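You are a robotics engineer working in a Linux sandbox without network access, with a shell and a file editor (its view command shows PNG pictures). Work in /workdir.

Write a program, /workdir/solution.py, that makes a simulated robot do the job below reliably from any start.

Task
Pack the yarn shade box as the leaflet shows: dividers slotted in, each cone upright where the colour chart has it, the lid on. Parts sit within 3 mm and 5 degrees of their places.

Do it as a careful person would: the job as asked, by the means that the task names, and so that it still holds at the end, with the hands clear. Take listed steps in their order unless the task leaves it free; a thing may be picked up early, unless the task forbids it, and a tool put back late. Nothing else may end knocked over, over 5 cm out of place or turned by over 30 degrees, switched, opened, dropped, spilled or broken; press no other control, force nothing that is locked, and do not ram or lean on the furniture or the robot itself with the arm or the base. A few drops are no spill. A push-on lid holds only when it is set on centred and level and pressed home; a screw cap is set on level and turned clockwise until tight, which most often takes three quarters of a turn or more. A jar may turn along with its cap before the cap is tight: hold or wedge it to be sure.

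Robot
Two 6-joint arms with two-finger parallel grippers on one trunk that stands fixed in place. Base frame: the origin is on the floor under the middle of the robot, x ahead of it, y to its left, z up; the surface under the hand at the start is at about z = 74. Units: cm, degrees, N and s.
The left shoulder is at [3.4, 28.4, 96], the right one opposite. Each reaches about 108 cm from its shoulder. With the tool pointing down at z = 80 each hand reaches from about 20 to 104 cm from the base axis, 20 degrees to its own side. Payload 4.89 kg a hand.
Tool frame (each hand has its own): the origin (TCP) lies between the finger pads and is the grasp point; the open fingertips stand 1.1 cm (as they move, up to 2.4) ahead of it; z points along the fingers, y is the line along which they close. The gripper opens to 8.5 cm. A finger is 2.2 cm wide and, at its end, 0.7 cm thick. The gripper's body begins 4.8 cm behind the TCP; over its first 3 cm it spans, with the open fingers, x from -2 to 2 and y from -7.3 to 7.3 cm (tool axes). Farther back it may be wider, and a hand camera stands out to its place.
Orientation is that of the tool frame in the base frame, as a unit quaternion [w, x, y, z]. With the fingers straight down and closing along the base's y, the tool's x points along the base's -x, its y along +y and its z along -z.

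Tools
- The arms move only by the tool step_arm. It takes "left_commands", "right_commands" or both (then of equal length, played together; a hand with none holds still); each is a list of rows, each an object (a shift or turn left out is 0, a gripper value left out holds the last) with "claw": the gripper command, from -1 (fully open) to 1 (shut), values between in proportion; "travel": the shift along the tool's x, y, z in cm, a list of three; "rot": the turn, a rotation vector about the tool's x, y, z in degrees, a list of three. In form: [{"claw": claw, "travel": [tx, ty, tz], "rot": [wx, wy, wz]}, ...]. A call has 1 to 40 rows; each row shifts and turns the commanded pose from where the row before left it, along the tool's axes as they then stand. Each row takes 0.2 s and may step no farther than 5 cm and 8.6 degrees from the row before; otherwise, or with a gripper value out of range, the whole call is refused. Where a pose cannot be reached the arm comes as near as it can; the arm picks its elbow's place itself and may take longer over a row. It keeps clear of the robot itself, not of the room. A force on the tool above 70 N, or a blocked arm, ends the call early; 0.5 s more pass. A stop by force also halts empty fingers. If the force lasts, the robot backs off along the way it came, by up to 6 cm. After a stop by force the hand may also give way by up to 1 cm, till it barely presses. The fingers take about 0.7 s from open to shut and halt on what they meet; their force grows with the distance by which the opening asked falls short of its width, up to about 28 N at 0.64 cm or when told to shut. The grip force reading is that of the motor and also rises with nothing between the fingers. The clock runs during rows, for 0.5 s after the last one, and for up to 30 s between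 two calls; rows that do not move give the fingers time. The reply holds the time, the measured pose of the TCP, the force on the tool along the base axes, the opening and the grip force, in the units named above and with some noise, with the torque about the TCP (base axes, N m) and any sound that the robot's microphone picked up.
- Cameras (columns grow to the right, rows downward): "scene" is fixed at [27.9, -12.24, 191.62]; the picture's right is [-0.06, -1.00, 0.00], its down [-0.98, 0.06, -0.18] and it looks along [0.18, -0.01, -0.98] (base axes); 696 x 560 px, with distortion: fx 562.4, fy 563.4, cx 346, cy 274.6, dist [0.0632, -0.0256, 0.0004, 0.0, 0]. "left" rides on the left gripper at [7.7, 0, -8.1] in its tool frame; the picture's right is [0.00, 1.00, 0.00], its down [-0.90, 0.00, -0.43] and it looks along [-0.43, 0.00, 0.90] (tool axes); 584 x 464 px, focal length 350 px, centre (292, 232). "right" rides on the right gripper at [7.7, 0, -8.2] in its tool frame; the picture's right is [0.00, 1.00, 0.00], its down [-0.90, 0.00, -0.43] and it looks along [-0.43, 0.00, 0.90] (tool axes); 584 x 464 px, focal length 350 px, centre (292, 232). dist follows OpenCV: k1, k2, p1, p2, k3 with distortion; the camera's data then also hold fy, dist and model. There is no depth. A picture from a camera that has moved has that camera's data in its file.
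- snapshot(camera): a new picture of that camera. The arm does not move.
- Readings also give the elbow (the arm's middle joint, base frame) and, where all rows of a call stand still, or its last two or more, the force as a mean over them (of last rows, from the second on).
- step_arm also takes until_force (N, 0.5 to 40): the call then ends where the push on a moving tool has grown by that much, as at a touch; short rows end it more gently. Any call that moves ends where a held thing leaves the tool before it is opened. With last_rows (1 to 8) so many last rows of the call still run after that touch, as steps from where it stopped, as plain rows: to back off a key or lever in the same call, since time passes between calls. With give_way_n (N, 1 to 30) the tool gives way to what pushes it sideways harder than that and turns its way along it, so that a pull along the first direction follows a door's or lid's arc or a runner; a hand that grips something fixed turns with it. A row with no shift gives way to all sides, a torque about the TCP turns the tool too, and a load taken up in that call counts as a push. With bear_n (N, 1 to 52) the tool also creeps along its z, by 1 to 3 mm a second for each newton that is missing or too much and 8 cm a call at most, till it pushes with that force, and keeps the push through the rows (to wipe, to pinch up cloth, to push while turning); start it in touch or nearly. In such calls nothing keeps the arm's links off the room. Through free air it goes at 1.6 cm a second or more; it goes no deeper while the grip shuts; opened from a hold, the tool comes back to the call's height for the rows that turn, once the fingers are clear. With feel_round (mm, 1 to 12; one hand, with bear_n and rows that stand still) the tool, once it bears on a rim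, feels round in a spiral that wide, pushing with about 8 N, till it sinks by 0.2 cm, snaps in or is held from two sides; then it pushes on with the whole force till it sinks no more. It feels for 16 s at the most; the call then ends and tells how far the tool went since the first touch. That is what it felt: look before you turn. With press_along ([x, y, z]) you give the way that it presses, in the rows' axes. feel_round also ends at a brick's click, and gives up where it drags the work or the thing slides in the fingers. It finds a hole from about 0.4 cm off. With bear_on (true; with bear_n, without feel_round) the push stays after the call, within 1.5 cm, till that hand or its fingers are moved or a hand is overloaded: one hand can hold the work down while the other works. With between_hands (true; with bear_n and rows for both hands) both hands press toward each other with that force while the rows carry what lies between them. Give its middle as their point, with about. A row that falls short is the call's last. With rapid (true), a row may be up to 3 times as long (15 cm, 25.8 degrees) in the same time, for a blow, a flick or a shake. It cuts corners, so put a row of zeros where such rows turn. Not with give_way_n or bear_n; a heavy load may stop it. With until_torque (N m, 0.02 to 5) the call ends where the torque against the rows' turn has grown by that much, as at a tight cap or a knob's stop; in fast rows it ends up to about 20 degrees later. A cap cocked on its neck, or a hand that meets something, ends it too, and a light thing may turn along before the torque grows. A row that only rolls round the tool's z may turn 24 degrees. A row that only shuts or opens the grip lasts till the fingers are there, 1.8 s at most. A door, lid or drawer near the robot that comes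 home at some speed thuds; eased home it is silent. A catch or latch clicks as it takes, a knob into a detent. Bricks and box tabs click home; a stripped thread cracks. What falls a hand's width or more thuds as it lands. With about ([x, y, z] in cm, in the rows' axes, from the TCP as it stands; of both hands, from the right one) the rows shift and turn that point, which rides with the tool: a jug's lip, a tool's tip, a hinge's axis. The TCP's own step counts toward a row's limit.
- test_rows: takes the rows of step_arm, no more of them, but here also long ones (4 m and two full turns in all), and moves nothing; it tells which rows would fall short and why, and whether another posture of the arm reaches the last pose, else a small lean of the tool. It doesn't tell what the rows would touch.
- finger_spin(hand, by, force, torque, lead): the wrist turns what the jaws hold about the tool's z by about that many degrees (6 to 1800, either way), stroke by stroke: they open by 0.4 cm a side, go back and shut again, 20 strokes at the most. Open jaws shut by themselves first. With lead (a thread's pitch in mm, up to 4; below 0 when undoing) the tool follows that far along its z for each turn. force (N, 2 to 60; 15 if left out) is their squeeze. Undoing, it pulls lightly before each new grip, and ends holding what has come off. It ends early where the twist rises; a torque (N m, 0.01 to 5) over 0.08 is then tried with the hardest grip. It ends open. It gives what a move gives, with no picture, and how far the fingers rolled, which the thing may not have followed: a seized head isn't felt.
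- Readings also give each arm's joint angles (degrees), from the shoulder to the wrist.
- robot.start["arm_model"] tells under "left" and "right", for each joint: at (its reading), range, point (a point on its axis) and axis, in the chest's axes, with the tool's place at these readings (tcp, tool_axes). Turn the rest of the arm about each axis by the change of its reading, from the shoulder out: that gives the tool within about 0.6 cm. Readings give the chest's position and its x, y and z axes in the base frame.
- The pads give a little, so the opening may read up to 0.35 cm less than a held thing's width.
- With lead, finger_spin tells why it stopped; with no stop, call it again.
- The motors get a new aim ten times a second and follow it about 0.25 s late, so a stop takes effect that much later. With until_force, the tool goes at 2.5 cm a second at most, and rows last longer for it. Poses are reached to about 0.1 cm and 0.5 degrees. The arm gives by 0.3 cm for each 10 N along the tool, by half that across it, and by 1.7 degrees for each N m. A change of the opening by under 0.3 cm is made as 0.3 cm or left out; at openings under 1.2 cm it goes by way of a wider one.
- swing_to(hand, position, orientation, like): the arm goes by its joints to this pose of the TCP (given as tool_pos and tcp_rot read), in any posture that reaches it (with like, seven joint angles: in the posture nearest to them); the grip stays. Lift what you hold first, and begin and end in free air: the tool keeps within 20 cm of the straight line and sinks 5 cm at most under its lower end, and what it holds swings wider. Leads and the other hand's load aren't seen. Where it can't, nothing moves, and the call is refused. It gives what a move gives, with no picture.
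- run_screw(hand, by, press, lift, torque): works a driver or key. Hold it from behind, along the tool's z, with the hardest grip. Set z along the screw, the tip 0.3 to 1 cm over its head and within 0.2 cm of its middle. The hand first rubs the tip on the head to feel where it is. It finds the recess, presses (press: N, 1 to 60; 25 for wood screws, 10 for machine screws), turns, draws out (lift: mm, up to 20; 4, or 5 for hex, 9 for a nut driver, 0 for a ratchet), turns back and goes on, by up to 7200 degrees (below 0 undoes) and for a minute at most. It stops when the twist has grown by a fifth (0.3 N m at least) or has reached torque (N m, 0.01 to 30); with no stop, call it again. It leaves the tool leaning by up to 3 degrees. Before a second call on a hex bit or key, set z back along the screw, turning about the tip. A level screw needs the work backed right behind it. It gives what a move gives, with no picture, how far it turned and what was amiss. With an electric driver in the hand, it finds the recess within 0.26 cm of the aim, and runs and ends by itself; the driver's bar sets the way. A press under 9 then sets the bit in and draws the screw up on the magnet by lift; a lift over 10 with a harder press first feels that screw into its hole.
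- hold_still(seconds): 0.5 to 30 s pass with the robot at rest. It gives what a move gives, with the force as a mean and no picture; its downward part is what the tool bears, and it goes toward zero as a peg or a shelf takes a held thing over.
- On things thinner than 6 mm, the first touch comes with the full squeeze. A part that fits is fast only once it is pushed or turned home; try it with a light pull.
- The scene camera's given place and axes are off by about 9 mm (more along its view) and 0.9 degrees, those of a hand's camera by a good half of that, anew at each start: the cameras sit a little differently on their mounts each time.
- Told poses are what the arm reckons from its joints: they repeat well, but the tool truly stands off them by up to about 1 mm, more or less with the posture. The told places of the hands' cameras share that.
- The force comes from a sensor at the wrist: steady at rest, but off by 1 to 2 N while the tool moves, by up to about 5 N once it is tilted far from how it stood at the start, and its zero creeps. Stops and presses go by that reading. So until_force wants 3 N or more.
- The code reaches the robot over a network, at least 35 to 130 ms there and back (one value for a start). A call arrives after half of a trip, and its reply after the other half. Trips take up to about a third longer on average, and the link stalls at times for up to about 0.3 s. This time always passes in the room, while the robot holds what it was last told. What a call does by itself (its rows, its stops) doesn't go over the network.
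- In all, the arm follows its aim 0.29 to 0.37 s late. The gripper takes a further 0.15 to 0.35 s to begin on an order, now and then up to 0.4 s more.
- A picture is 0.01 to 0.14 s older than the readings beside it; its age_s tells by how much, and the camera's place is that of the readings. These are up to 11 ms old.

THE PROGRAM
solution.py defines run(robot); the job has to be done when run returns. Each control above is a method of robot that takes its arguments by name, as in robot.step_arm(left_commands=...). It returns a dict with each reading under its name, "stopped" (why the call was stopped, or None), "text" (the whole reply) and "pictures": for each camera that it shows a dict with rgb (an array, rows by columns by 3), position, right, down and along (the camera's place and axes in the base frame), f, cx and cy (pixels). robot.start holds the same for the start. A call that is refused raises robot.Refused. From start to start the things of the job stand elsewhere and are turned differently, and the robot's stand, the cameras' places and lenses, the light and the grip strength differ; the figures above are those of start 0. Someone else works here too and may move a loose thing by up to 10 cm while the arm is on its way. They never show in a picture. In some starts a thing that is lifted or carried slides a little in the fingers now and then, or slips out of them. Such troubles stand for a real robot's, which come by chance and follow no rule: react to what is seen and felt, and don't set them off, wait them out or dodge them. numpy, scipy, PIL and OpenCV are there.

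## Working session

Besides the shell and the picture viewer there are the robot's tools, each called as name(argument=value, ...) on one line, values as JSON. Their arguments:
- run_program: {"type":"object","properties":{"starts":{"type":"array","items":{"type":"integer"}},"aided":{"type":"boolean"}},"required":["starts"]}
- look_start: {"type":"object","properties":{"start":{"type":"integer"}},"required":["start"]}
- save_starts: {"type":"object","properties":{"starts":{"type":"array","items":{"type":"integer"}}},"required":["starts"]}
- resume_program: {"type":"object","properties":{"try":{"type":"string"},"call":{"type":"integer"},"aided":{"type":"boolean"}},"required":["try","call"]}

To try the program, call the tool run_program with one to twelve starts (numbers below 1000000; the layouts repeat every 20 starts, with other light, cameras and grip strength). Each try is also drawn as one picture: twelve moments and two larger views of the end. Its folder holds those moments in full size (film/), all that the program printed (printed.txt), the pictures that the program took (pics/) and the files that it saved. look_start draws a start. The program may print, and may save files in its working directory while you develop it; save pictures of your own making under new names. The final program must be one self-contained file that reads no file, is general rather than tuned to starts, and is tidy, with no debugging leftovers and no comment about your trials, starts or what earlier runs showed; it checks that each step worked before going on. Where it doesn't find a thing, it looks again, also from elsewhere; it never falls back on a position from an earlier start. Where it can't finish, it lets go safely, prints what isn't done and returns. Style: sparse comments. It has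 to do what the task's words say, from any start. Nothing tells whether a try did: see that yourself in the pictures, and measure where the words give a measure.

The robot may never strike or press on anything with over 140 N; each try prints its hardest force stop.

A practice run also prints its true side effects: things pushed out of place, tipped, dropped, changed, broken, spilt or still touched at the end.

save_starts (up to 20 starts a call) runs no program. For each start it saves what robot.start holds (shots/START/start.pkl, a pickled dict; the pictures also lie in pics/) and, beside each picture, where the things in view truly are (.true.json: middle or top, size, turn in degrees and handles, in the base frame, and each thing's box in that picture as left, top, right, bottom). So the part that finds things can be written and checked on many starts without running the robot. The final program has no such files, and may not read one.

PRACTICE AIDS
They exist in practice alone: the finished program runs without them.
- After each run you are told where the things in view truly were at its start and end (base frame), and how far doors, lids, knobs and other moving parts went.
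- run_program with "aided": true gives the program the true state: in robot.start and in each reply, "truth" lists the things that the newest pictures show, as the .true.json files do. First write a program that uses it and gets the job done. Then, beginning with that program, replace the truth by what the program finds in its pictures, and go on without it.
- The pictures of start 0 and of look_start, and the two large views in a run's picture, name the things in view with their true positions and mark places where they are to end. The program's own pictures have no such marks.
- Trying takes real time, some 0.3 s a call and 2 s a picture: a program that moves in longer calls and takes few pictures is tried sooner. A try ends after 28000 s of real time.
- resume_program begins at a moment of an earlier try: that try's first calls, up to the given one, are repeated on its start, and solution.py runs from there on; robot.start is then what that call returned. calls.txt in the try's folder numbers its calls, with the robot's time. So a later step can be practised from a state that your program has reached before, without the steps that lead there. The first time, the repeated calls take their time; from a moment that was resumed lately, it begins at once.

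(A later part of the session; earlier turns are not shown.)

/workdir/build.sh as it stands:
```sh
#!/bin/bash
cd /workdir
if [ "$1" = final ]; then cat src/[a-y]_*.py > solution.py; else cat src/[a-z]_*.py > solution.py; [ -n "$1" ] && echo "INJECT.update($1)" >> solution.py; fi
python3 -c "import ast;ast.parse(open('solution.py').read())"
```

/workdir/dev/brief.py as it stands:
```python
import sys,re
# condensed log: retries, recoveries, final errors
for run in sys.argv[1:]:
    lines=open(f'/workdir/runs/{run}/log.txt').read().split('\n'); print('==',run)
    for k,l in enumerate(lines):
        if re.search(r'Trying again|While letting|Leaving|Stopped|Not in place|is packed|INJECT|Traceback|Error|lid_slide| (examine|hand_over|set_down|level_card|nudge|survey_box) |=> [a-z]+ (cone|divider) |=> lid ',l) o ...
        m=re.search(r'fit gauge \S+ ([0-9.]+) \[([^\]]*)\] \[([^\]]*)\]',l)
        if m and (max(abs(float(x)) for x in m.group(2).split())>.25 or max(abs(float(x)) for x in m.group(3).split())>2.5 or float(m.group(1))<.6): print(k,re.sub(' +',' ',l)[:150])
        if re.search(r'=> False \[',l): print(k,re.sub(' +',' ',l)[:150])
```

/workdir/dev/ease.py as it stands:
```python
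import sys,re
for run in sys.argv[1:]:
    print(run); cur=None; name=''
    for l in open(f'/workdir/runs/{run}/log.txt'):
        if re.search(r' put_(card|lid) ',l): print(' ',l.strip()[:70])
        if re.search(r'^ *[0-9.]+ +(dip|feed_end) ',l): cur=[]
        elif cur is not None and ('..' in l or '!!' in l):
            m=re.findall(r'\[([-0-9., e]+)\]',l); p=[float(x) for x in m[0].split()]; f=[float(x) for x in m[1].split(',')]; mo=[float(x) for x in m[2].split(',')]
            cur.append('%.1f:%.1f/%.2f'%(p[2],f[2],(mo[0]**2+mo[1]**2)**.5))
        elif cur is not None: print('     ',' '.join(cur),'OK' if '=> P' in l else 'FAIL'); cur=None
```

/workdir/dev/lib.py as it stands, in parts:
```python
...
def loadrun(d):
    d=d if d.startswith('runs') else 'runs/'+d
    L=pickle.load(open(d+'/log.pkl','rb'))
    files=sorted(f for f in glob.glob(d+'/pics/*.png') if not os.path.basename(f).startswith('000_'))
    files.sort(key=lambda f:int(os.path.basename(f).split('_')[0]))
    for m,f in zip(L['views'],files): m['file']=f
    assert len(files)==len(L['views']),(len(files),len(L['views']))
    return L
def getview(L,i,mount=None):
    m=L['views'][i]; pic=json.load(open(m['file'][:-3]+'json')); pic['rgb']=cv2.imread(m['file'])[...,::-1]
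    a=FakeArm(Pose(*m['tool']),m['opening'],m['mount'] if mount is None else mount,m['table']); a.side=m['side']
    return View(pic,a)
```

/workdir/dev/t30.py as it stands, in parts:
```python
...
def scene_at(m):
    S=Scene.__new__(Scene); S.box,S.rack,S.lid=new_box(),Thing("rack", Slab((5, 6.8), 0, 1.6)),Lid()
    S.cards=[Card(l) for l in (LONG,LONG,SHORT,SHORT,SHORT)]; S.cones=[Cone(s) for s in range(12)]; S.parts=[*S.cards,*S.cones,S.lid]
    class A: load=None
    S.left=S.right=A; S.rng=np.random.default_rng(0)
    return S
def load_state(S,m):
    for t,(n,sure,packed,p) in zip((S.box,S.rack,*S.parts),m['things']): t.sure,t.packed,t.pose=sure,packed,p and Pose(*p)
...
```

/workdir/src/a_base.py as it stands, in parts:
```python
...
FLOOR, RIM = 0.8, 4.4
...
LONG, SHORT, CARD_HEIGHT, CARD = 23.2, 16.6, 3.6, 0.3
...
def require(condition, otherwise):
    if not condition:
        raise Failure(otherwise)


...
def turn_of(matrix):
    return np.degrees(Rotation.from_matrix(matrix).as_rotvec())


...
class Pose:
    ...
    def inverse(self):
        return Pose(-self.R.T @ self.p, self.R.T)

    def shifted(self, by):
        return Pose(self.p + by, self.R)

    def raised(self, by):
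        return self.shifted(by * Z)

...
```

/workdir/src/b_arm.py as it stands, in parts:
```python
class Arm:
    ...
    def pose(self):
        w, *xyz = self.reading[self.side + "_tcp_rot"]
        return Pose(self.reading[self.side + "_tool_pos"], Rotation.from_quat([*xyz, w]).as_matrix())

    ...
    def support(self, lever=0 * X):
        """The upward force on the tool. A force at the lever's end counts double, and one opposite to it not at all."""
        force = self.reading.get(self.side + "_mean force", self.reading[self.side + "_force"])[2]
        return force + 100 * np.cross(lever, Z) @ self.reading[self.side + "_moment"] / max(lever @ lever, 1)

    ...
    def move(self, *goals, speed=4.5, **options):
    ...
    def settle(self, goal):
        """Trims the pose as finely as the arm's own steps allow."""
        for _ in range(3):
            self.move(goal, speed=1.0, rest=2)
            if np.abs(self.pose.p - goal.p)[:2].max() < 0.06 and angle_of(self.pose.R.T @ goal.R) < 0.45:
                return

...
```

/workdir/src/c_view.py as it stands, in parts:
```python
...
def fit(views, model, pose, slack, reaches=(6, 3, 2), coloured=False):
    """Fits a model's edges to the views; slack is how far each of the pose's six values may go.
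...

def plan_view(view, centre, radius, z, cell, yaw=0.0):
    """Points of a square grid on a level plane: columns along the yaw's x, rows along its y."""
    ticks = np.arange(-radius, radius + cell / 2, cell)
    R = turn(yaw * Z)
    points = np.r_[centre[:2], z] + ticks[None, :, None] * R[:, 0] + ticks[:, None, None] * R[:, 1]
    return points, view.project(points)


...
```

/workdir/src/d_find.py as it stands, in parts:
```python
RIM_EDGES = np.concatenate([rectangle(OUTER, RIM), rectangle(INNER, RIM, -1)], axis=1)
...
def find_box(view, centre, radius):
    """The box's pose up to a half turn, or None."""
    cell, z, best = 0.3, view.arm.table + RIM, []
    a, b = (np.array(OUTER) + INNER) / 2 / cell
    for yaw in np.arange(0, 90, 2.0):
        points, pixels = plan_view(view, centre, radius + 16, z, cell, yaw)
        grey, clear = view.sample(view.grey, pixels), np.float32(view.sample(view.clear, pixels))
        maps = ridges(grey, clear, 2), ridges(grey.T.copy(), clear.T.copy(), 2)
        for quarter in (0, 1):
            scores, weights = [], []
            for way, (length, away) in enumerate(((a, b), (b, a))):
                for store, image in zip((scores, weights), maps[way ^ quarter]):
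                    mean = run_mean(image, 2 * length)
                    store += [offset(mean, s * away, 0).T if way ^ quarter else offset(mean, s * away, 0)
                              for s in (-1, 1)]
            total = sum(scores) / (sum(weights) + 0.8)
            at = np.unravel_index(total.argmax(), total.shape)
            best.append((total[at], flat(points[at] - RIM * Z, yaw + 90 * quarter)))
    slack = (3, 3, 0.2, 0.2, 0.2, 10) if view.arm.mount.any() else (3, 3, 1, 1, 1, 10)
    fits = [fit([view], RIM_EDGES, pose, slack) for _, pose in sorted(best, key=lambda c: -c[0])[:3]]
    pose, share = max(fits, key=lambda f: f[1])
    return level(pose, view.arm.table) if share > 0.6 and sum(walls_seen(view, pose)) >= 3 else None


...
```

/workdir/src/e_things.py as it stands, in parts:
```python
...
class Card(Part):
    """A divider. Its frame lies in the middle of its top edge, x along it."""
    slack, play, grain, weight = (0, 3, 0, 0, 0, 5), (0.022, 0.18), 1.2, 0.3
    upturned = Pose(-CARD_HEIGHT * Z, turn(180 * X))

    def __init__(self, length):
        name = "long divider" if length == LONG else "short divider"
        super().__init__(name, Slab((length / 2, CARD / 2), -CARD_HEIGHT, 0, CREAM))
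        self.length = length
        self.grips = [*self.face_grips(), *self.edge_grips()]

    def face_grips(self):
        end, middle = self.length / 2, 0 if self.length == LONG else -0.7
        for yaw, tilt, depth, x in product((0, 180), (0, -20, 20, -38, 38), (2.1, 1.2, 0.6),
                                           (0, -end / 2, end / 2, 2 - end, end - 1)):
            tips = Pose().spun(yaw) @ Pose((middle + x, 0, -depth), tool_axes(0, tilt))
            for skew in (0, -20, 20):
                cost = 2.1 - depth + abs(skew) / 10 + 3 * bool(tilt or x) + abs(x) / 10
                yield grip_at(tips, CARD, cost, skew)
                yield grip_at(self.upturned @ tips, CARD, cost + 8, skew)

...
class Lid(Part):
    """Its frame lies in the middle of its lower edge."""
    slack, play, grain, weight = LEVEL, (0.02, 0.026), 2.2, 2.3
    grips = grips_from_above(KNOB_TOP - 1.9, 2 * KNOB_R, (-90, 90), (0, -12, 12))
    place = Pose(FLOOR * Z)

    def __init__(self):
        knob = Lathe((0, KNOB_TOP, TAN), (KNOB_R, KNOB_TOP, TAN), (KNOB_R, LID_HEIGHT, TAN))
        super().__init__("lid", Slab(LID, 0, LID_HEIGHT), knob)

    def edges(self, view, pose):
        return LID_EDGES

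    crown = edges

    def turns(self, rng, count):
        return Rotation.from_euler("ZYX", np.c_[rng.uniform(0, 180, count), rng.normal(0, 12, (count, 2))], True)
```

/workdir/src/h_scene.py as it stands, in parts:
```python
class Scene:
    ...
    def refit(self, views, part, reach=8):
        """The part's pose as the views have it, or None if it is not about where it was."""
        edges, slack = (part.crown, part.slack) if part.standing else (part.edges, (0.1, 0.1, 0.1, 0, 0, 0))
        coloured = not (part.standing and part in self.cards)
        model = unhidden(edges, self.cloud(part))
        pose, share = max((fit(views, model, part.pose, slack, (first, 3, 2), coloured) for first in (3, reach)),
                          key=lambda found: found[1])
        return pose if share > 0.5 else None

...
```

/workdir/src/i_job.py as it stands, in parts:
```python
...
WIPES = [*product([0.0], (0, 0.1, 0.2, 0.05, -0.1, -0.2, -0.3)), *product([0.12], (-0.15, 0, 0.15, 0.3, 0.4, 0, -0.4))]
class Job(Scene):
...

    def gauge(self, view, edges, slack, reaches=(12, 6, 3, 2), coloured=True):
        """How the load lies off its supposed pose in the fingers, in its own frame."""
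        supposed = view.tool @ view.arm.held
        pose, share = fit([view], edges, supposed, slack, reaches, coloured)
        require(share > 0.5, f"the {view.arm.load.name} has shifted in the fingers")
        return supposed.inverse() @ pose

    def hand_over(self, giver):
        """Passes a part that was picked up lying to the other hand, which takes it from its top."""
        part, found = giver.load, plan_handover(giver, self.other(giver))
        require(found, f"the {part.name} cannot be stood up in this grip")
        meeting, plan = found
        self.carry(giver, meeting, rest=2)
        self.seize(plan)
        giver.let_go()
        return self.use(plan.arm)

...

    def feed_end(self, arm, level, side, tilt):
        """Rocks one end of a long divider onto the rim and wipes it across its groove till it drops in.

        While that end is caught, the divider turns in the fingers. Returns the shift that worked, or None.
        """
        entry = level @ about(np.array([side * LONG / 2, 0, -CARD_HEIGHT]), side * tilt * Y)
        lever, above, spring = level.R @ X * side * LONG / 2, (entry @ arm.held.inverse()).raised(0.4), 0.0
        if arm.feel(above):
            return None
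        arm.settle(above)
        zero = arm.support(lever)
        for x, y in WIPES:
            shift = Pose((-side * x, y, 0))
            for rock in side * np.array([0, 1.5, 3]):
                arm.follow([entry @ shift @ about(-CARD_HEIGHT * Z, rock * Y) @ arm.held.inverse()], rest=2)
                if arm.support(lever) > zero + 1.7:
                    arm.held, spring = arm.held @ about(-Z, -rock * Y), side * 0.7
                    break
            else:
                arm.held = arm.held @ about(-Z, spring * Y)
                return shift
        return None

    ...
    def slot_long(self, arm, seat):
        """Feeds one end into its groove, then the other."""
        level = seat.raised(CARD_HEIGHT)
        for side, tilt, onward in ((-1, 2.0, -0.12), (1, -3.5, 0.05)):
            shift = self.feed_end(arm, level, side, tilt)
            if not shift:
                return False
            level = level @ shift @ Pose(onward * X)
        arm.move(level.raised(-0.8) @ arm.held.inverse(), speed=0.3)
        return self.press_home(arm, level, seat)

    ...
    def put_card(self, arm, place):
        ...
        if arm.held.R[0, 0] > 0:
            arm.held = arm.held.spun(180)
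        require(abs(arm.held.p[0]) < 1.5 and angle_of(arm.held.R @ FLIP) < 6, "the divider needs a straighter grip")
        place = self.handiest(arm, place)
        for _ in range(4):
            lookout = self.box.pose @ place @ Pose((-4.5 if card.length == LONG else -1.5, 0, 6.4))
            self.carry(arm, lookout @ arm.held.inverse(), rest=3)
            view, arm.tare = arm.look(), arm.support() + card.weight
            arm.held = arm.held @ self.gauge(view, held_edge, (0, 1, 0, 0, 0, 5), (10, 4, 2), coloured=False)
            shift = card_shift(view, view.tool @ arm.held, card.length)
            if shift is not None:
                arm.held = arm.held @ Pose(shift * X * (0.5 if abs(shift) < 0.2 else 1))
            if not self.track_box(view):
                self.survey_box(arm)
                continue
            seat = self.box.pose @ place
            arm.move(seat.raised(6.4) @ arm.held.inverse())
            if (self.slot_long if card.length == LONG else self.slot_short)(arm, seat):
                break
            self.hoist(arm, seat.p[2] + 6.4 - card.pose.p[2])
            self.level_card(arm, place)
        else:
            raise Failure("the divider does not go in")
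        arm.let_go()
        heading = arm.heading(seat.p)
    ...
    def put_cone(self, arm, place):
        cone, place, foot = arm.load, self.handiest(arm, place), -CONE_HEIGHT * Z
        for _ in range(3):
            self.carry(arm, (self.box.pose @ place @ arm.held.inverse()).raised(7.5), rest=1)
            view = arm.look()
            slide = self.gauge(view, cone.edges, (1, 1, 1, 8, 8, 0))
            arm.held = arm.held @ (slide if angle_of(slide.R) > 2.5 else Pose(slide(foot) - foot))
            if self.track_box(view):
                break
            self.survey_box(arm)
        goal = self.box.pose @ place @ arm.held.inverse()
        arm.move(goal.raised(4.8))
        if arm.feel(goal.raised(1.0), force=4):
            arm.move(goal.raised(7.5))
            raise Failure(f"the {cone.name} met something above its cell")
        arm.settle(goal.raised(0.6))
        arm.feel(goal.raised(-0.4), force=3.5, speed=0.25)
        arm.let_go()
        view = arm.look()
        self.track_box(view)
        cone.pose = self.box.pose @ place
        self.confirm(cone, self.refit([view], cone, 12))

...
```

```bash
cd /workdir; python3 dev/brief.py 014_start3 014_start8 014_start12 014_start0 | cut -c1-200; python3 dev/ease.py 014_start3 014_start8 014_start12 014_start0 | cut -c1-250
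```

```text
== 014_start3
1  3.5 survey_box left
6  39.1 survey_box right
59  135.3 !! right ['move', 'feel'] ['stopped in row 4 (right hand): the held thing left the tool; the commanded pose is now the measured one'] [ 54.83 -37.28 81.3 ] 0.0 [-0.16, -0.1, 0.67] [0.02, -0.
60 Trying again: the long divider slipped out
64  137.0 examine right [ 54.8 -37.3 77. ] long divider
78  150.1 => long divider True (array([ 54.82, -37.28, 76.51]), 'up', array([0., 0., 1.]), 'yaw 89') true [54.7, -37.3, 76.4] tilt 0 yaw -91.0 err [0.12 0.02 0.11]
90  170.1 !! right ['move', 'travel'] ['stopped in row 4 (right hand): the held thing left the tool; the commanded pose is now the measured one'] [ 54.85 -37.24 86.14] 0.0 [0.1, -0.3, 0.2] [0.01, 0.03
91 Trying again: the long divider slipped out
95  170.9 examine right [ 54.9 -37.3 77. ] long divider
111  184.0 => long divider True (array([ 54.83, -37.28, 76.45]), 'up', array([0., 0., 1.]), 'yaw 89') true [54.7, -37.3, 76.4] tilt 0 yaw -91.0 err [0.13 0.02 0.05]
202 Trying again: the short divider is not where it was
206  295.4 examine right [ 45.8 -37.2 77. ] short divider
216  309.8 => short divider True (array([ 46.55, -37.12, 76.47]), 'up', array([0., 0., 1.]), 'yaw 89') true [46.2, -37.1, 76.4] tilt 7 yaw -90.0 err [ 0.35 -0.02 0.07]
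249  349.2 level_card right P[0. 0. 4.4][ 0. 0. 90.]
347  471.6 fit gauge [v69] 0.89 [ 0.03 0. -0.53] [0.3 0.5 0. ] 
368  496.9 fit gauge [v73] 0.93 [ 0.04 0.01 -0.51] [-0.1 0.7 0. ] 
469 Trying again: the pink cone is not where it was
473  629.1 examine left [42.8 6.2 77. ] pink cone
486  643.2 => pink cone True (array([40.59, -1.57, 76.94]), 'up', array([0., 0., 1.]), 'yaw 37') true [40.6, -1.6, 77.0] tilt 0 yaw -176.0 err [-0.01 0.03 -0.06]
654  813.4 lid_slide P[ 0.03 0.04 -0.69][ 0.3 -0.1 -1.4]
669  830.7 examine right [60.4 -8.1 77. ] lid
673  844.7 => lid True (array([60.35, -8.06, 79.28]), 'up', array([0., 0., 1.]), 'yaw 90') None
678 The box is packed.
== 014_start8
1  3.1 survey_box left
6  39.9 survey_box right
252  383.4 fit gauge [v49] 0.56 [ 1.93 0.46 -2.29] [-4.4 18.6 -0. ] 
259  394.5 => False [-0.26 0.26 0. ] true [65.5, -5.1, 77.8] tilt 0 yaw 82.0 err [-0.01 0.02 0.02] ([59.2, -7.5, 76.2], -96.0, array([59.22, -7.51, 74.02]
287 Trying again: the yellow cone is not where it was
563  743.6 lid_slide P[ 0.01 -0.03 -0.01][-0.1 -0.2 0. ]
576  759.1 examine right [59.2 -7.6 77. ] lid
580  773.4 => lid True (array([59.14, -7.5 , 79.24]), 'up', array([0., 0., 1.]), 'yaw 83') None
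585 The box is packed.
== 014_start12
1  3.1 survey_box left
6  36.2 survey_box right
373  526.0 !! left ['move', 'travel'] ['stopped in row 8 (left hand): the held thing left the tool; the commanded pose is now the measured one'] [54.88 0.03 88.56] 0.0 [-0.1, 0.4, -0.2] [-0.03, -0.02,
374 Trying again: the pink cone slipped out
378  529.0 examine left [54.9 0. 77. ] pink cone
391  543.0 => pink cone True (array([55.09, 4.84, 76.97]), 'up', array([0., 0., 1.]), 'yaw 120') true [55.1, 4.8, 77.0] tilt 0 yaw 139.0 err [-0.01 0.04 -0.03]
466  638.0 !! left ['move', 'travel'] ['stopped in row 10 (left hand): the held thing left the tool; the commanded pose is now the measured one'] [75.16 18. 88.65] 0.0 [0.4, 0.1, -0.5] [0.0, 0.05, 0.0
467 Trying again: the black cone slipped out
575  732.3 lid_slide P[-0.03 0.01 -0.02][ 0.1 0. -0. ]
588  749.0 examine right [ 63.1 -12.4 77. ] lid
592  762.7 => lid True (array([ 63.09, -12.39, 79.3 ]), 'up', array([0., 0., 1.]), 'yaw -167') None
597 The box is packed.
== 014_start0
1  3.1 survey_box left
6  39.0 survey_box right
528  668.9 lid_slide P[-0. 0.01 -0.01][ 0.1 0.3 -0. ]
541  684.7 examine right [59.2 -5.9 77. ] lid
545  698.6 => lid True (array([59.23, -5.94, 79.31]), 'up', array([0., 0., 1.]), 'yaw 67') None
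550 The box is packed.
014_start3
  85.2   put_card right P[0.   2.85 4.4 ][0. 0. 0.]
      83.0:0.3/0.06 83.0:0.3/0.05 82.6:0.5/0.09 82.6:0.6/0.06 82.6:0.3/0.09 OK
      81.9:0.2/0.05 81.9:0.5/0.04 81.4:0.9/0.06 81.4:0.6/0.05 81.5:0.7/0.04 OK
  168.8   put_card right P[ 0.   -2.85  4.4 ][0. 0. 0.]
  202.1   put_card right P[ 0.   -2.85  4.4 ][0. 0. 0.]
      84.0:0.4/0.04 84.0:0.5/0.05 83.6:1.4/0.03 83.7:3.9/0.41 83.7:4.2/0.34 83.5:0.3/0.03 83.6:0.5/0.08 83.5:0.4/0.09 OK
      82.9:0.4/0.04 82.8:1.1/0.03 82.5:2.0/0.18 82.5:0.8/0.05 82.6:3.8/0.31 82.6:4.2/0.38 82.6:3.9/0.37 82.5:3.2/0.27 82.4:1.3/0.08 82.4:0.1/0.06 82.4:-0.0/0.09 OK
  263.6   put_card right P[-5.7  0.   4.4][ 0.  0. 90.]
      82.8:0.5/0.05 82.5:0.7/0.11 82.0:0.3/0.01 81.7:0.7/0.09 OK
      81.1:1.1/0.06 80.8:0.8/0.09 80.2:0.4/0.10 79.9:0.4/0.13 OK
  327.6   put_card right P[0.  0.  4.4][ 0.  0. 90.]
      82.9:0.7/0.10 82.6:0.7/0.12 81.9:0.8/0.11 81.7:0.7/0.11 OK
      81.1:1.2/0.17 80.8:0.6/0.16 80.1:0.6/0.10 79.9:0.4/0.09 OK
      84.0:0.4/0.08 83.7:0.5/0.06 83.1:0.8/0.15 82.8:0.3/0.11 OK
      82.2:0.8/0.14 81.9:0.5/0.06 81.3:0.6/0.15 81.0:0.6/0.10 OK
  395.8   put_card right P[5.7 0.  4.4][ 0.  0. 90.]
      82.9:0.4/0.07 82.5:0.8/0.04 82.7:0.6/0.14 82.0:0.4/0.07 81.7:0.5/0.12 OK
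      81.1:0.6/0.04 80.8:0.6/0.16 80.2:0.7/0.07 79.8:0.4/0.16 OK
  805.8   put_lid right
      89.0:-0.5/0.02 88.8:-0.7/0.04 88.8:-0.7/0.03 88.8:-0.8/0.06 88.2:-0.8/0.01 87.9:-0.6/0.05 OK
014_start8
  86.7   put_card right P[0.   2.85 4.4 ][0. 0. 0.]
      82.9:0.1/0.13 83.0:0.2/0.12 82.6:-0.1/0.14 82.7:2.2/0.08 82.5:0.2/0.11 82.6:-0.6/0.17 82.5:-0.4/0.07 OK
      81.9:0.0/0.04 81.9:-0.0/0.10 81.5:0.5/0.15 81.5:0.7/0.05 81.5:-0.3/0.14 OK
  141.9   put_card right P[ 0.   -2.85  4.4 ][0. 0. 0.]
      83.9:-0.6/0.16 83.9:-0.4/0.12 83.4:-0.5/0.14 83.5:-0.4/0.22 83.5:-1.0/0.16 OK
      82.7:-0.3/0.14 82.8:-0.2/0.01 82.4:0.4/0.05 82.5:2.2/0.31 82.5:1.7/0.34 82.5:2.0/0.32 82.5:2.3/0.38 82.5:3.1/0.22 82.4:3.1/0.23 82.4:2.2/0.29 82.4:0.2/0.08 82.5:4.4/0.46 82.5:3.5/0.51 82.5:2.9/0.27 82.4:0.7/0.03 82.4:-0.5/0.13 82.4:-0.2/0.10 OK
  212.2   put_card right P[-5.7  0.   4.4][ 0.  0. 90.]
      82.8:0.8/0.04 82.5:-0.2/0.02 82.0:0.3/0.14 81.7:0.3/0.22 OK
      81.1:-0.1/0.16 80.8:0.6/0.18 80.1:0.1/0.21 79.8:0.3/0.15 OK
  258.0   put_card right P[0.  0.  4.4][ 0.  0. 90.]
      82.9:-0.4/0.16 82.6:0.4/0.19 82.6:-0.6/0.19 81.9:-0.5/0.16 81.6:-0.2/0.11 OK
      81.0:0.2/0.06 80.8:-0.1/0.08 80.2:-0.5/0.10 79.8:0.2/0.02 OK
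  305.1   put_card right P[5.7 0.  4.4][ 0.  0. 90.]
      82.8:-0.4/0.08 82.5:-0.2/0.21 82.0:0.2/0.12 81.7:0.6/0.23 OK
      81.1:-0.2/0.12 80.8:0.8/0.20 80.8:-0.3/0.22 80.1:-1.0/0.16 79.8:0.9/0.11 OK
  734.2   put_lid right
      88.4:-2.1/0.01 88.1:-1.3/0.15 87.5:-1.4/0.00 87.2:-1.7/0.04 OK
014_start12
  80.9   put_card right P[0.   2.85 4.4 ][0. 0. 0.]
      83.0:0.6/0.09 83.0:0.7/0.06 82.7:0.7/0.07 82.7:0.9/0.14 82.7:0.9/0.06 OK
      82.0:0.7/0.04 82.0:0.5/0.10 81.6:1.0/0.04 81.7:2.9/0.25 81.6:2.6/0.13 81.6:2.0/0.04 81.6:0.7/0.05 81.7:3.2/0.39 81.7:4.5/0.38 81.6:0.4/0.07 81.6:0.6/0.18 81.5:0.2/0.11 OK
  139.4   put_card right P[ 0.   -2.85  4.4 ][0. 0. 0.]
      83.1:0.6/0.11 83.1:0.7/0.07 82.7:0.7/0.04 82.7:0.7/0.04 82.7:0.8/0.06 OK
      81.9:0.6/0.07 81.9:0.6/0.07 81.6:1.3/0.11 81.5:0.8/0.05 81.6:0.7/0.05 OK
  188.6   put_card right P[-5.7  0.   4.4][ 0.  0. 90.]
      82.9:0.5/0.03 82.6:0.8/0.07 82.0:0.1/0.13 81.7:0.4/0.03 OK
      81.0:0.7/0.07 80.8:1.0/0.04 80.8:0.7/0.10 80.8:0.4/0.07 80.2:0.5/0.10 79.9:0.7/0.01 OK
  236.8   put_card right P[0.  0.  4.4][ 0.  0. 90.]
      82.8:0.8/0.03 82.6:0.8/0.08 81.9:0.6/0.03 81.6:0.7/0.08 OK
      81.0:0.7/0.11 80.8:0.9/0.05 80.7:0.7/0.08 80.8:1.1/0.10 80.2:0.3/0.04 79.8:0.9/0.07 OK
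  284.8   put_card right P[5.7 0.  4.4][ 0.  0. 90.]
      82.9:0.8/0.09 82.6:0.1/0.09 82.0:0.6/0.02 81.7:0.7/0.09 OK
      81.1:0.8/0.16 80.8:0.7/0.06 80.2:0.5/0.04 80.0:1.0/0.05 OK
  721.0   put_lid right
      88.6:-0.7/0.13 88.2:-0.7/0.14 87.7:-1.1/0.15 87.4:-1.2/0.07 OK
014_start0
  85.4   put_card right P[0.   2.85 4.4 ][0. 0. 0.]
      83.2:0.2/0.05 83.0:0.1/0.09 82.7:-0.2/0.02 82.8:2.2/0.28 82.8:1.8/0.23 82.7:1.4/0.06 82.7:0.3/0.04 82.8:2.2/0.12 82.7:-0.0/0.04 82.7:-0.1/0.10 82.7:-0.3/0.08 OK
      82.0:-0.5/0.07 81.9:-0.3/0.04 81.6:-0.2/0.07 81.7:2.4/0.36 81.7:1.9/0.31 81.5:0.1/0.11 81.5:0.1/0.06 81.6:-0.4/0.05 OK
  147.5   put_card right P[ 0.   -2.85  4.4 ][0. 0. 0.]
      83.2:0.0/0.08 83.2:-0.1/0.08 83.2:-0.1/0.04 82.8:-0.1/0.09 82.8:0.1/0.05 82.8:-0.2/0.09 OK
      82.0:0.0/0.07 82.0:-0.0/0.02 81.6:-0.1/0.12 81.6:-0.3/0.07 81.7:-0.4/0.11 OK
  199.4   put_card right P[-5.7  0.   4.4][ 0.  0. 90.]
      83.0:0.0/0.08 82.7:-0.1/0.13 82.1:0.1/0.09 81.8:-0.2/0.09 OK
      81.2:0.0/0.01 80.9:0.1/0.06 80.3:-0.2/0.11 79.9:0.1/0.09 OK
  243.3   put_card right P[0.  0.  4.4][ 0.  0. 90.]
      82.9:0.6/0.08 82.6:0.1/0.06 82.1:-0.2/0.11 81.7:0.1/0.11 OK
      81.2:-0.7/0.07 80.8:-0.1/0.01 80.2:-0.0/0.06 79.9:0.1/0.08 OK
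  286.8   put_card right P[5.7 0.  4.4][ 0.  0. 90.]
      83.0:0.9/0.08 82.8:0.1/0.04 82.1:-0.2/0.04 81.8:0.1/0.11 OK
      81.2:0.2/0.08 81.0:0.2/0.11 80.3:0.2/0.11 80.0:0.2/0.10 OK
  660.1   put_lid right
      88.5:-1.5/0.11 88.1:-1.4/0.14 87.5:-1.7/0.03 87.2:-1.6/0.05 OK
```

```bash
cd /workdir; sed -n '196,202p;228,250p' runs/014_start3/log.txt | cut -c1-200; echo; sed -n '246,296p' runs/014_start8/log.txt | cut -c1-200; grep -h "=> weight" runs/014*/log.txt | awk '{print $4,$5,$6}' | awk '{k=($3=="cone"?"cone":$2); a[k]=a[k]" "$1} END{for(k in a) print k,a[k]}'
```

```text
 291.1 pack [short divider,short divider,short divider] P[-5.7  0.   4.4][ 0.  0. 90.]
 291.1   in_place short divider P[-5.7  0.   4.4][ 0.  0. 90.]
 291.1     => True [0.  0.1 0. ] true [60.2, -2.3, 76.6] tilt 0 yaw 0.0 err [ 0.05  0.1  -0.03] ([60.2, -8.1, 76.2], -90.0, array([60.27, -8.01, 73.97]), -89.8)
 291.1 pack [short divider,short divider] P[0.  0.  4.4][ 0.  0. 90.]
 291.1   in_place short divider P[0.  0.  4.4][ 0.  0. 90.]
 291.1   in_place short divider P[0.  0.  4.4][ 0.  0. 90.]
 291.1   take [short divider,short divider]
 327.6       => weight 0.50 short divider
 327.6   put_card right P[0.  0.  4.4][ 0.  0. 90.]
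 333.4     fit gauge [v55] 1.00 [0.   0.06 0.  ] [ 0.  -0.   0.1] 
 333.4     fit track_box [v55] 0.95 [-0.05 -0.    0.  ] [ 0.   0.  -0.2] [60.27 -8.08 73.97]
 334.4     dip right [P[60.27 -8.08 81.97][0.  0.  0.2],P[60.37 -8.07 81.97][0.  0.  0.2],P[60.17 -8.08 81.97][0.  0.  0.2],P[60.47 -8.07 81.97][0.  0.  0.2]]
 335.9       .. right ['move', 'feel'] [] [59.59 -8.12 82.86] 0.29 [0.1, -0.9, 0.7] [0.1, 0.01, -0.02]
 337.2       .. right ['move', 'settle'] [] [59.6  -8.15 82.57] 0.29 [0.2, -0.8, 0.71] [0.11, 0.04, -0.01]
 338.5       .. right ['dip', 'slot_short'] [] [59.6  -8.12 81.92] 0.29 [0.43, -0.66, 0.76] [0.08, 0.07, -0.01]
 339.7       .. right ['dip', 'slot_short'] [] [59.58 -8.11 81.71] 0.29 [0.35, -0.65, 0.73] [0.09, 0.06, -0.01]
 339.7       => P[60.27 -8.08 81.97][0.  0.  0.2]
 339.7     dip right [P[60.27 -8.08 80.17][0.  0.  0.2],P[60.27 -7.93 80.17][0.  0.  0.2],P[60.27 -8.23 80.17][0.  0.  0.2],P[60.27 -7.78 80.17][0.  0.  0.2]]
 340.7       .. right ['move', 'feel'] [] [59.59 -8.11 81.09] 0.29 [0.4, -1.1, 1.2] [0.16, 0.05, -0.01]
 341.9       .. right ['move', 'settle'] [] [59.6  -8.13 80.77] 0.29 [0.71, -0.78, 0.57] [0.1, 0.12, 0.0]
 343.2       .. right ['dip', 'slot_short'] [] [59.49 -8.14 80.11] 0.29 [0.39, -0.71, 0.61] [0.09, 0.05, 0.0]
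 344.5       .. right ['dip', 'slot_short'] [] [59.55 -8.12 79.88] 0.29 [0.61, -0.11, 0.4] [-0.01, 0.09, -0.01]
 344.5       => P[60.27 -8.08 80.17][0.  0.  0.2]
 344.5     press_home right P[60.27 -8.08 80.17][0.  0.  0.2] P[60.27 -8.08 78.37][0.  0.  0.2]
 345.7       !! right ['move', 'feel'] ['TOUCH'] [59.6  -8.11 79.78] 0.29 [-0.2, -0.8, 1.7] [0.02, 0.21, 0.01]
 345.7       => False
 345.7     hoist right 5.267016020872134
 349.2       .. right ['move', 'feel'] [] [59.54 -8.18 85.  ] 0.29 [0.44, -0.36, 0.16] [0.05, 0.05, -0.04]
 349.2       => weight 0.65 short divider
 349.2     level_card right P[0.  0.  4.4][ 0.  0. 90.]

 369.6       fit refit [v47] 0.95 [ 0.04 -0.04  0.  ] [0. 0. 0.] [50.87 45.17 80.02]
 374.1       fit refit [v48] 0.89 [ 0.   -0.04  0.  ] [0. 0. 0.] [50.87 45.13 80.02]
 374.1       fit refit [v48] 0.89 [ 0.   -0.04  0.  ] [0. 0. 0.] [50.87 45.13 80.02]
 376.0     hoist left 2
 378.3       .. left ['move', 'feel'] [] [50.79 45.12 82.37] 3.13 [0.62, 0.6, -0.4] [-0.1, 0.08, -0.02]
 378.3       => weight 0.82 orange cone
 378.3   put_cone left P[-2.85  5.7   6.8 ][0. 0. 0.]
 383.4     fit gauge [v49] 0.56 [ 1.93  0.46 -2.29] [-4.4 18.6 -0. ] 
 383.4     fit track_box [v49] 0.98 [ 0.02 -0.02  0.  ] [ 0.  0. -0.] [59.51 -7.54 74.02]
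 394.5     fit track_box [v50] 0.98 [-0.   -0.29  0.  ] [0.  0.  0.4] [59.22 -7.51 74.02]
 394.5     fit refit [v50] 0.38 [0.16 0.25 0.  ] [0. 0. 0.] [65.48 -5.2  80.82]
 394.5     fit refit [v50] 0.95 [0.09 0.36 0.  ] [0. 0. 0.] [65.49 -5.07 80.82]
 394.5 pack [orange cone] P[-2.85  5.7   6.8 ][0. 0. 0.]
 394.5   in_place orange cone P[-2.85  5.7   6.8 ][0. 0. 0.]
 394.5     => False [-0.26  0.26  0.  ] true [65.5, -5.1, 77.8] tilt 0 yaw 82.0 err [-0.01  0.02  0.02] ([59.2, -7.5, 76.2], -96.0, array([59.22, -7.51, 74.02]), -96.3)
 394.5   take [orange cone]
 394.5     seize Plan(0.8 left orange cone open 4.7 w 3.0 at [0.  0.  0.3] ang [-36.   0.   0.])
 397.3       fit refit [v51] 0.89 [-0.03 -0.04  0.  ] [0. 0. 0.] [65.45 -5.09 80.82]
 397.3       fit refit [v51] 0.90 [-0.03 -0.04  0.  ] [0. 0. 0.] [65.45 -5.09 80.82]
 401.8       fit refit [v52] 0.86 [0.01 0.02 0.  ] [0. 0. 0.] [65.46 -5.08 80.82]
 401.8       fit refit [v52] 0.86 [0.01 0.02 0.  ] [0. 0. 0.] [65.46 -5.08 80.82]
 403.4     hoist left 2
 405.8       .. left ['move', 'feel'] [] [65.41 -5.08 83.01] 3.13 [0.65, 0.29, -0.29] [-0.05, 0.05, -0.02]
 405.8       => weight 0.87 orange cone
 405.8   put_cone left P[-2.85  5.7   6.8 ][0. 0. 0.]
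 409.0     fit gauge [v53] 0.90 [ 0.11 -0.   -0.08] [-0.   1.1  0. ] 
 409.0     fit track_box [v53] 0.99 [ 0.02 -0.01  0.  ] [ 0.  0. -0.] [59.22 -7.52 74.02]
 417.9     !! left ['move', 'feel'] ['TOUCH'] [65.17 -5.35 81.03] 3.13 [0.7, 0.4, 1.1] [-0.08, 0.07, -0.01]
 421.7     fit track_box [v54] 0.98 [-0.02  0.01  0.  ] [0. 0. 0.] [59.23 -7.5  74.02]
 421.7     fit refit [v54] 0.87 [-0.   -0.07  0.  ] [0. 0. 0.] [65.18 -5.36 80.82]
 421.7     fit refit [v54] 0.87 [-0.   -0.06  0.  ] [0. 0. 0.] [65.18 -5.36 80.82]
 421.7 pack [orange cone] P[-2.85  5.7   6.8 ][0. 0. 0.]
 421.7   in_place orange cone P[-2.85  5.7   6.8 ][0. 0. 0.]
 421.7     => True [ 0.06 -0.02  0.  ] true [65.2, -5.4, 77.8] tilt 0 yaw 97.0 err [-0.01  0.04  0.02] ([59.2, -7.5, 76.2], -96.0, array([59.23, -7.5 , 74.02]), -96.3)
 421.7 pack [yellow cone] P[2.85 5.7  6.8 ][0. 0. 0.]
 421.7   in_place yellow cone P[2.85 5.7  6.8 ][0. 0. 0.]
 421.7   take [yellow cone]
 421.7     seize Plan(0.1 left yellow cone open 4.7 w 3.0 at [0.  0.  0.3] ang [-30.   0.   0.])
 424.0       fit refit [v55] 0.94 [-0.06 -0.11  0.  ] [0. 0. 0.] [78.26 -3.53 80.02]
 424.0       fit refit [v55] 0.94 [-0.06 -0.11  0.  ] [0. 0. 0.] [78.26 -3.53 80.02]
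 428.5       fit refit [v56] 0.00 [0. 0. 0.] [0. 0. 0.] [78.26 -3.53 80.02]
 428.5       fit refit [v56] 0.00 [0. 0. 0.] [0. 0. 0.] [78.26 -3.53 80.02]
Trying again: the yellow cone is not where it was
 430.8 withdraw
 431.7 pack [yellow cone] P[2.85 5.7  6.8 ][0. 0. 0.]
 431.7   hunt yellow cone
 435.1   in_place yellow cone P[2.85 5.7  6.8 ][0. 0. 0.]
 435.1   take [yellow cone]
 435.1     seize Plan(0.0 left yellow cone open 4.7 w 3.0 at [0.  0.  0.3] ang [-30.   0.   0.])
 438.0       fit refit [v58] 0.93 [-0.11 -0.02  0.  ] [0. 0. 0.] [78.83 -9.75 80.02]
 438.0       fit refit [v58] 0.93 [-0.11 -0.02  0.  ] [0. 0. 0.] [78.83 -9.75 80.02]
lid  2.11 1.81 2.20 2.34
short  0.49 1.05 0.29 0.39 0.98 0.28 0.73 0.50 0.65 0.42 0.59 0.84 -0.05
long  0.74 0.29 0.61 0.67 0.19 0.65 1.13 0.22 -0.13
cone  0.99 0.66 0.31 1.06 0.61 0.39 0.85 0.59 0.89 0.86 1.46 0.62 0.94 0.34 0.65 0.61 1.19 1.06 0.81 0.81 0.88 0.64 1.32 0.85 0.79 0.89 0.56 0.81 0.62 0.68 0.73 0.61 0.87 0.99 0.64 0.84 0.27 1.26 0.85 0.82 0.87 1.08 0.94 0.93 0.67 0.68 0.81 1.30 1.05 0.77 0.78
```

```bash
cd /workdir; cat dev/show.py; python3 dev/show.py 014_start8 2 1 48 49 50 53
```

```text
from lib import *
L=loadrun(sys.argv[1])
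if len(sys.argv)==2:
    for i,m in enumerate(L['views']): print(i,m['side'][0],m['time'],'/'.join(m['where']),m['tool'][0],m['opening'])
else:
    idx=[]
    for a in sys.argv[4:]:
        idx+=list(range(int(a.split(':')[0]),int(a.split(':')[1]))) if ':' in a else [int(a)]
    cv2.imwrite('dev/a.png',mont([L['views'][i]['file'] for i in idx],int(sys.argv[2]),float(sys.argv[3]),idx))
```

View /workdir/dev/a.png

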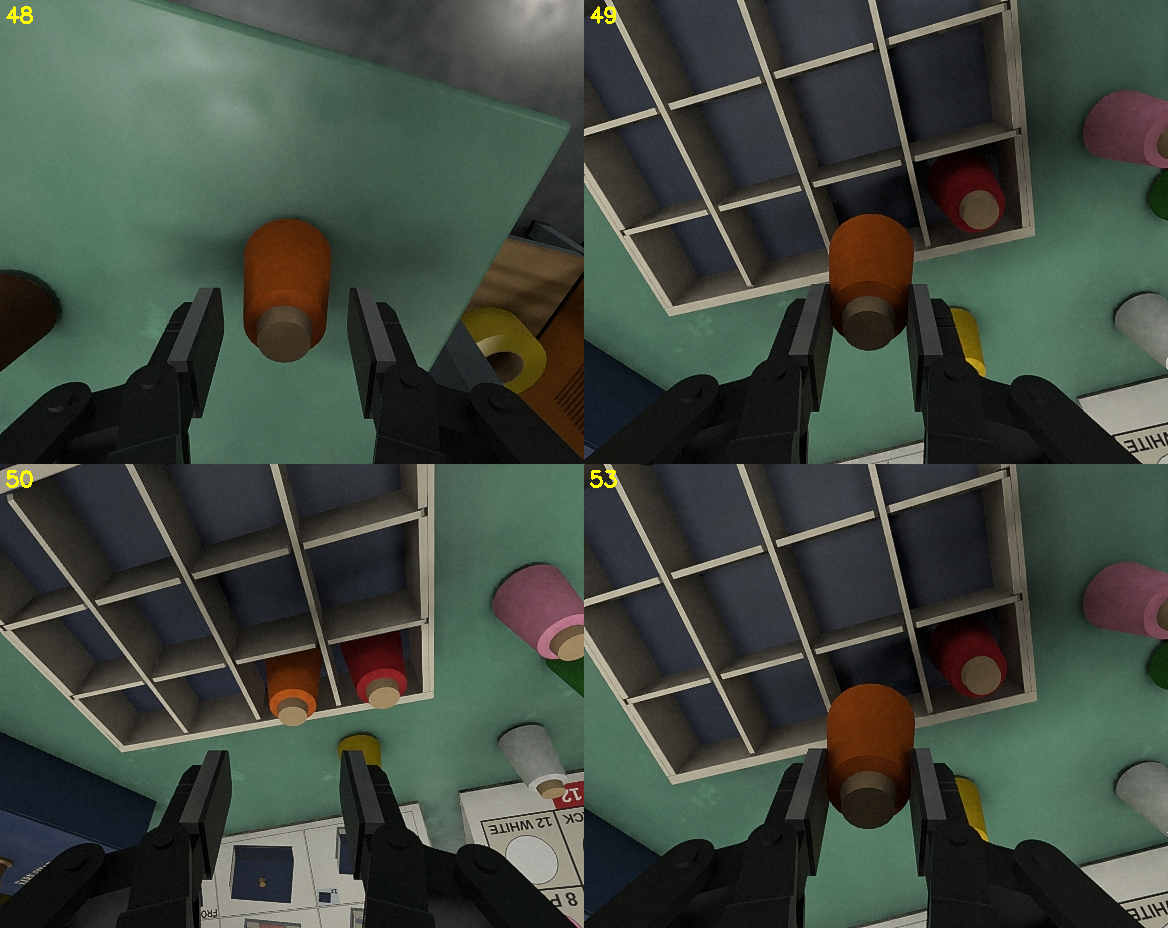

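```bash
cd /workdir; grep -h "seize Plan.*divider" runs/014*/log.txt | cut -c1-140; cat > dev/t31.py <<'E'
from t30 import *
S=scene_at(None)
for run in sys.argv[1:]:
    L=loadrun(run); out=[]
    for i,m in enumerate(L['views'][:-1]):
        if m['where'][0]=='put_cone' and m['opening']<3.8:
            load_state(S,m); v=getview(L,i)
            c=min(S.cones,key=lambda c:np.linalg.norm(c.pose.p-v.tool.p))
            sup=c.pose
            fs=[fit([v],c.edges,sup.shifted(s*v.tool.R[:,2]),(0.3,0.3,0.5,4,4,0),r,True) for s in (0,0.5,1.0) for r in ((5,3,2),)]
            p,s=max(fs,key=lambda f:f[1]); d=sup.inverse()@p
            old=fit([v],c.edges,sup,(1,1,1,8,8,0),(12,6,3,2),True); o=sup.inverse()@old[0]
            foot=d(-6*Z)+6*Z
            if abs(d.p).max()>.15 or abs(o.p).max()>.15 or s<.75 or abs(foot[:2]).max()>.1: print(run,i,c.name[:4],m['opening'],[round(f[1],2) for f in fs],d.p.round(2),turn_of(d.R).round(1),'foot',foot.round(2),'| old %.2f'%old[1],o.p.round(2),turn_of(o.R).round(1))
E
python3 dev/t31.py 014_start0 014_start3 014_start8 014_start12 013_start1 013_start2 013_start5
```

```text
  72.2     seize Plan(1.4 right long divider open 1.9 w 0.3 at [0.  0.  0.3] ang [-91.   0.   0.])
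 134.4     seize Plan(1.2 right long divider open 1.9 w 0.3 at [0.  0.  0.3] ang [-91.   0.   0.])
 186.3     seize Plan(1.4 right short divider open 1.9 w 0.3 at [ 0.7 -0.   0.3] ang [-91.   0.   0.])
 230.0     seize Plan(1.4 right short divider open 1.9 w 0.3 at [ 0.7 -0.   0.3] ang [-91.   0.   0.])
 273.8     seize Plan(1.2 right short divider open 1.9 w 0.3 at [ 0.7 -0.   0.3] ang [-91.   0.   0.])
  68.1     seize Plan(1.3 right long divider open 1.9 w 0.3 at [0.  0.  0.3] ang [-84.   0.   0.])
 126.4     seize Plan(1.1 right long divider open 1.9 w 0.3 at [0.  0.  0.3] ang [-84.   0.   0.])
 175.6     seize Plan(1.2 right short divider open 1.9 w 0.3 at [ 0.7 -0.   0.3] ang [-84.   0.   0.])
 224.1     seize Plan(1.2 right short divider open 1.9 w 0.3 at [ 0.7 -0.   0.3] ang [-84.   0.   0.])
 272.0     seize Plan(1.1 right short divider open 1.9 w 0.3 at [ 0.7 -0.   0.3] ang [-84.   0.   0.])
  72.0     seize Plan(1.4 right long divider open 1.9 w 0.3 at [0.  0.  0.3] ang [-91.   0.   0.])
 122.9     seize Plan(1.9 right long divider open 1.9 w 0.3 at [0.  0.  1.2] ang [-91.   0.   0.])
 155.7     seize Plan(1.8 right long divider open 1.9 w 0.3 at [0.  0.  1.2] ang [-91.   0.   0.])
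 189.2     seize Plan(1.8 right long divider open 1.9 w 0.3 at [0.  0.  1.2] ang [-91.   0.   0.])
 250.9     seize Plan(1.5 right short divider open 1.9 w 0.3 at [ 0.7 -0.   0.3] ang [-91.   0.   0.])
 314.5     seize Plan(1.3 right short divider open 1.9 w 0.3 at [ 0.7 -0.   0.3] ang [-90.   0.   0.])
 382.7     seize Plan(1.2 right short divider open 1.9 w 0.3 at [ 0.7 -0.   0.3] ang [-90.   0.   0.])
  73.4     seize Plan(1.4 right long divider open 1.9 w 0.3 at [0.  0.  0.3] ang [-103.    0.    0.])
 128.6     seize Plan(2.0 right long divider open 1.9 w 0.3 at [0.  0.  1.2] ang [-103.    0.    0.])
 198.8     seize Plan(1.5 right short divider open 1.9 w 0.3 at [ 0.7 -0.   0.3] ang [-103.    0.    0.])
 244.6     seize Plan(1.5 right short divider open 1.9 w 0.3 at [ 0.7 -0.   0.3] ang [-103.    0.    0.])
 291.6     seize Plan(1.3 right short divider open 1.9 w 0.3 at [ 0.7 -0.   0.3] ang [-103.    0.    0.])
014_start0 81 grey 3.12 [np.float64(0.72), np.float64(0.52), np.float64(0.46)] [ 0.07 -0.01 -0.01] [-0.   0.9 -0. ] foot [-0.03 -0.01 -0.01] | old 0.72 [ 0.07 -0.01 -0.02] [-0.  1. -0.]
014_start0 89 whit 3.12 [np.float64(0.71), np.float64(0.5), np.float64(0.41)] [ 0.04 -0.06 -0.02] [ 1.   0.9 -0. ] foot [-0.06  0.05 -0.02] | old 0.71 [ 0.04 -0.06 -0.03] [1. 1. 0.]
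014_start3 69 oran 3.01 [np.float64(0.87), np.float64(0.89), np.float64(0.87)] [ 0.03 -0.   -0.53] [ 0.2  0.4 -0. ] foot [-0.02  0.03 -0.53] | old 0.89 [ 0.03 -0.   -0.53] [ 0.2  0.4 -0. ]
014_start3 73 yell 3.01 [np.float64(0.9), np.float64(0.91), np.float64(0.93)] [ 0.04  0.   -0.51] [ 0.1  0.8 -0. ] foot [-0.04  0.01 -0.51] | old 0.90 [ 0.04  0.01 -0.51] [-0.   0.8 -0. ]
014_start8 49 oran 2.92 [np.float64(0.6), np.float64(0.93), np.float64(0.94)] [ 0.09  0.01 -0.62] [-0.1  1.  -0. ] foot [-0.02  0.01 -0.62] | old 0.57 [ 1.93  0.46 -2.28] [-4.4 18.5 -0. ]
014_start12 87 grey 3.04 [np.float64(0.78), np.float64(0.76), np.float64(0.48)] [ 0.04 -0.03 -0.21] [-0.3  0.4 -0. ] foot [ 0.01 -0.05 -0.21] | old 0.75 [ 0.05 -0.03 -0.21] [-0.2  0.4 -0. ]
013_start2 87 grey 3.17 [np.float64(0.72), np.float64(0.45), np.float64(0.22)] [ 0.03  0.03 -0.02] [-0.5  0.6  0. ] foot [-0.04 -0.02 -0.02] | old 0.72 [ 0.03  0.04 -0.02] [-0.5  0.6  0. ]
013_start2 91 grey 3.04 [np.float64(0.54), np.float64(0.76), np.float64(0.54)] [-0.    0.05 -0.51] [-0.8 -0.   0. ] foot [ 0.   -0.03 -0.51] | old 0.52 [-0.1   1.47 -1.43] [-15.2  -1.   -0. ]
013_start2 99 grey 3.12 [np.float64(0.74), np.float64(0.7), np.float64(0.42)] [-0.06 -0.01 -0.05] [ 0.2 -0.9  0. ] foot [ 0.04  0.01 -0.04] | old 0.74 [-0.06 -0.   -0.05] [ 0.2 -0.9 -0. ]
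```

```bash
cd /workdir; cat > dev/ed.py <<'E'
def sub(path, a, b, n=1):
    path='/workdir/src/'+path
    s=open(path).read(); assert s.count(a)>=1, (path,a); open(path,'w').write(s.replace(a,b,n))
def between(path, a, b, new):
    path='/workdir/src/'+path
    s=open(path).read(); i=s.index(a); j=s.index(b,i); open(path,'w').write(s[:i]+new+s[j:])
E
python3 - <<'E'
import sys; sys.path.insert(0,'dev')
from ed import *
between('i_job.py','    def gauge(','    def hand_over(','''    def gauge(self, view, edges, slack, slides=(0,), reach=10, coloured=True):
        """How the load lies off its supposed pose in the fingers, in its own frame."""
        supposed = view.tool @ view.arm.held
        pose, share = best(fit([view], edges, supposed.raised(-slide), slack, (reach, 4, 2), coloured) for slide in slides)
        require(share > 0.5, f"the {view.arm.load.name} has shifted in the fingers")
        return supposed.inverse() @ pose

''')
sub('i_job.py','(0, 1, 0, 0, 0, 5), (10, 4, 2), coloured=False)','(0, 1, 0, 0, 0, 5), coloured=False)')
sub('i_job.py','self.gauge(view, cone.edges, (1, 1, 1, 8, 8, 0))','self.gauge(view, cone.edges, (0.3, 0.3, 0.5, 4, 4, 0), (0, 0.5, 1, 1.5), 5)')
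sub('c_view.py','def plan_view(','''def best(fits):
    return max(fits, key=lambda found: found[1])


def plan_view(''')
sub('h_scene.py','''max((fit(views, model, part.pose, slack, (first, 3, 2), coloured) for first in (3, reach)),
                          key=lambda found: found[1])''','''best(fit(views, model, part.pose, slack, (first, 3, 2), coloured) for first in (3, reach))''')
sub('d_find.py','''    cell, z, best = 0.3, view.arm.table + RIM, []''','''    cell, z, guesses = 0.3, view.arm.table + RIM, []''')
sub('d_find.py','best.append((total[at]','guesses.append((total[at]')
sub('d_find.py','''    fits = [fit([view], RIM_EDGES, pose, slack) for _, pose in sorted(best, key=lambda c: -c[0])[:3]]
    pose, share = max(fits, key=lambda f: f[1])
''','''    pose, share = best(fit([view], RIM_EDGES, pose, slack) for _, pose in sorted(guesses, key=lambda c: -c[0])[:3])
''')
sub('i_job.py','def feed_end(self, arm, level, side, tilt):','def feed_end(self, arm, level, side, tilt, zero):')
sub('i_job.py','''        arm.settle(above)
        zero = arm.support(lever)
        for x, y in WIPES:''','''        arm.settle(above)
        for x, y in WIPES if arm.support(lever) < zero + 1.7 else ():''')
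sub('i_job.py','''        level = seat.raised(CARD_HEIGHT)
        for side, tilt, onward in ((-1, 2.0, -0.12), (1, -3.5, 0.05)):
            shift = self.feed_end(arm, level, side, tilt)
''','''        level = seat.raised(CARD_HEIGHT)
        zeros = {side: arm.support(seat.R @ X * side * LONG / 2) for side in (-1, 1)}
        for side, tilt, onward in ((-1, 2.0, -0.12), (1, -3.5, 0.05)):
            shift = self.feed_end(arm, level, side, tilt, zeros[side])
''')
sub('i_job.py','arm.move(seat.raised(6.4) @ arm.held.inverse())','arm.move(seat.raised(6.4) @ arm.held.inverse(), rest=3)')
sub('e_things.py','(2.1, 1.2, 0.6)','(2.1, 1.7, 1.2, 0.6)')
sub('e_things.py','1.2, 0.3\n','1.2, 0.5\n'); sub('e_things.py','0.8, 0.7\n','0.8, 0.8\n'); sub('e_things.py','2.2, 2.3\n','2.2, 2.1\n')
E
grep -n "best" src/[d-i]*.py | cut -c1-150; ./build.sh 'Card=0.5,Cone=0.25,Lid=0,seed=1'
```

```text
src/d_find.py:31:    best = np.clip(curves, -1, 1.5).sum(0).argmax()
src/d_find.py:32:    near = np.abs(shifts - shifts[best]) < 0.25
src/d_find.py:65:    pose, share = best(fit([view], RIM_EDGES, pose, slack) for _, pose in sorted(guesses, key=lambda c: -c[0])[:3])
src/f_search.py:74:        best = values.argmax(0) * len(order) + np.arange(len(order))
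src/f_search.py:75:        values, middles, turns = values.max(0), middles[best], turns[best]
src/f_search.py:81:    """Indices from the best value down, without near copies."""
src/g_grip.py:34:    options, best = [], None
src/g_grip.py:41:        if best and cost >= best.cost:
src/g_grip.py:48:            if room > 0.12 and not (best and total >= best.cost) and arm.reaches(tool, hover_for(arm, tool)):
src/g_grip.py:49:                best = Plan(total, arm, part, grip, width + margin)
src/g_grip.py:50:    return best
src/h_scene.py:133:        pose, share = best(fit(views, model, part.pose, slack, (first, 3, 2), coloured) for first in (3, reach))
src/i_job.py:108:        pose, share = best(fit([view], edges, supposed.raised(-slide), slack, (reach, 4, 2), coloured) for slide in slides)
src/i_job.py:160:        """Of the places that are the same for the load, the one that suits the arm and its camera best."""
```

```bash
cd /workdir; sed -i 's/\bbest(f/best_fit(f/; s/def best(/def best_fit(/' src/*.py; grep -c best_fit src/*.py | tr '\n' ' '; ./build.sh 'Card=0.5,Cone=0.25,Lid=0,seed=1'
```

```text
src/a_base.py:0 src/b_arm.py:0 src/c_view.py:1 src/d_find.py:1 src/e_things.py:0 src/f_search.py:0 src/g_grip.py:0 src/h_scene.py:1 src/i_job.py:1 src/z_debug.py:0 
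```

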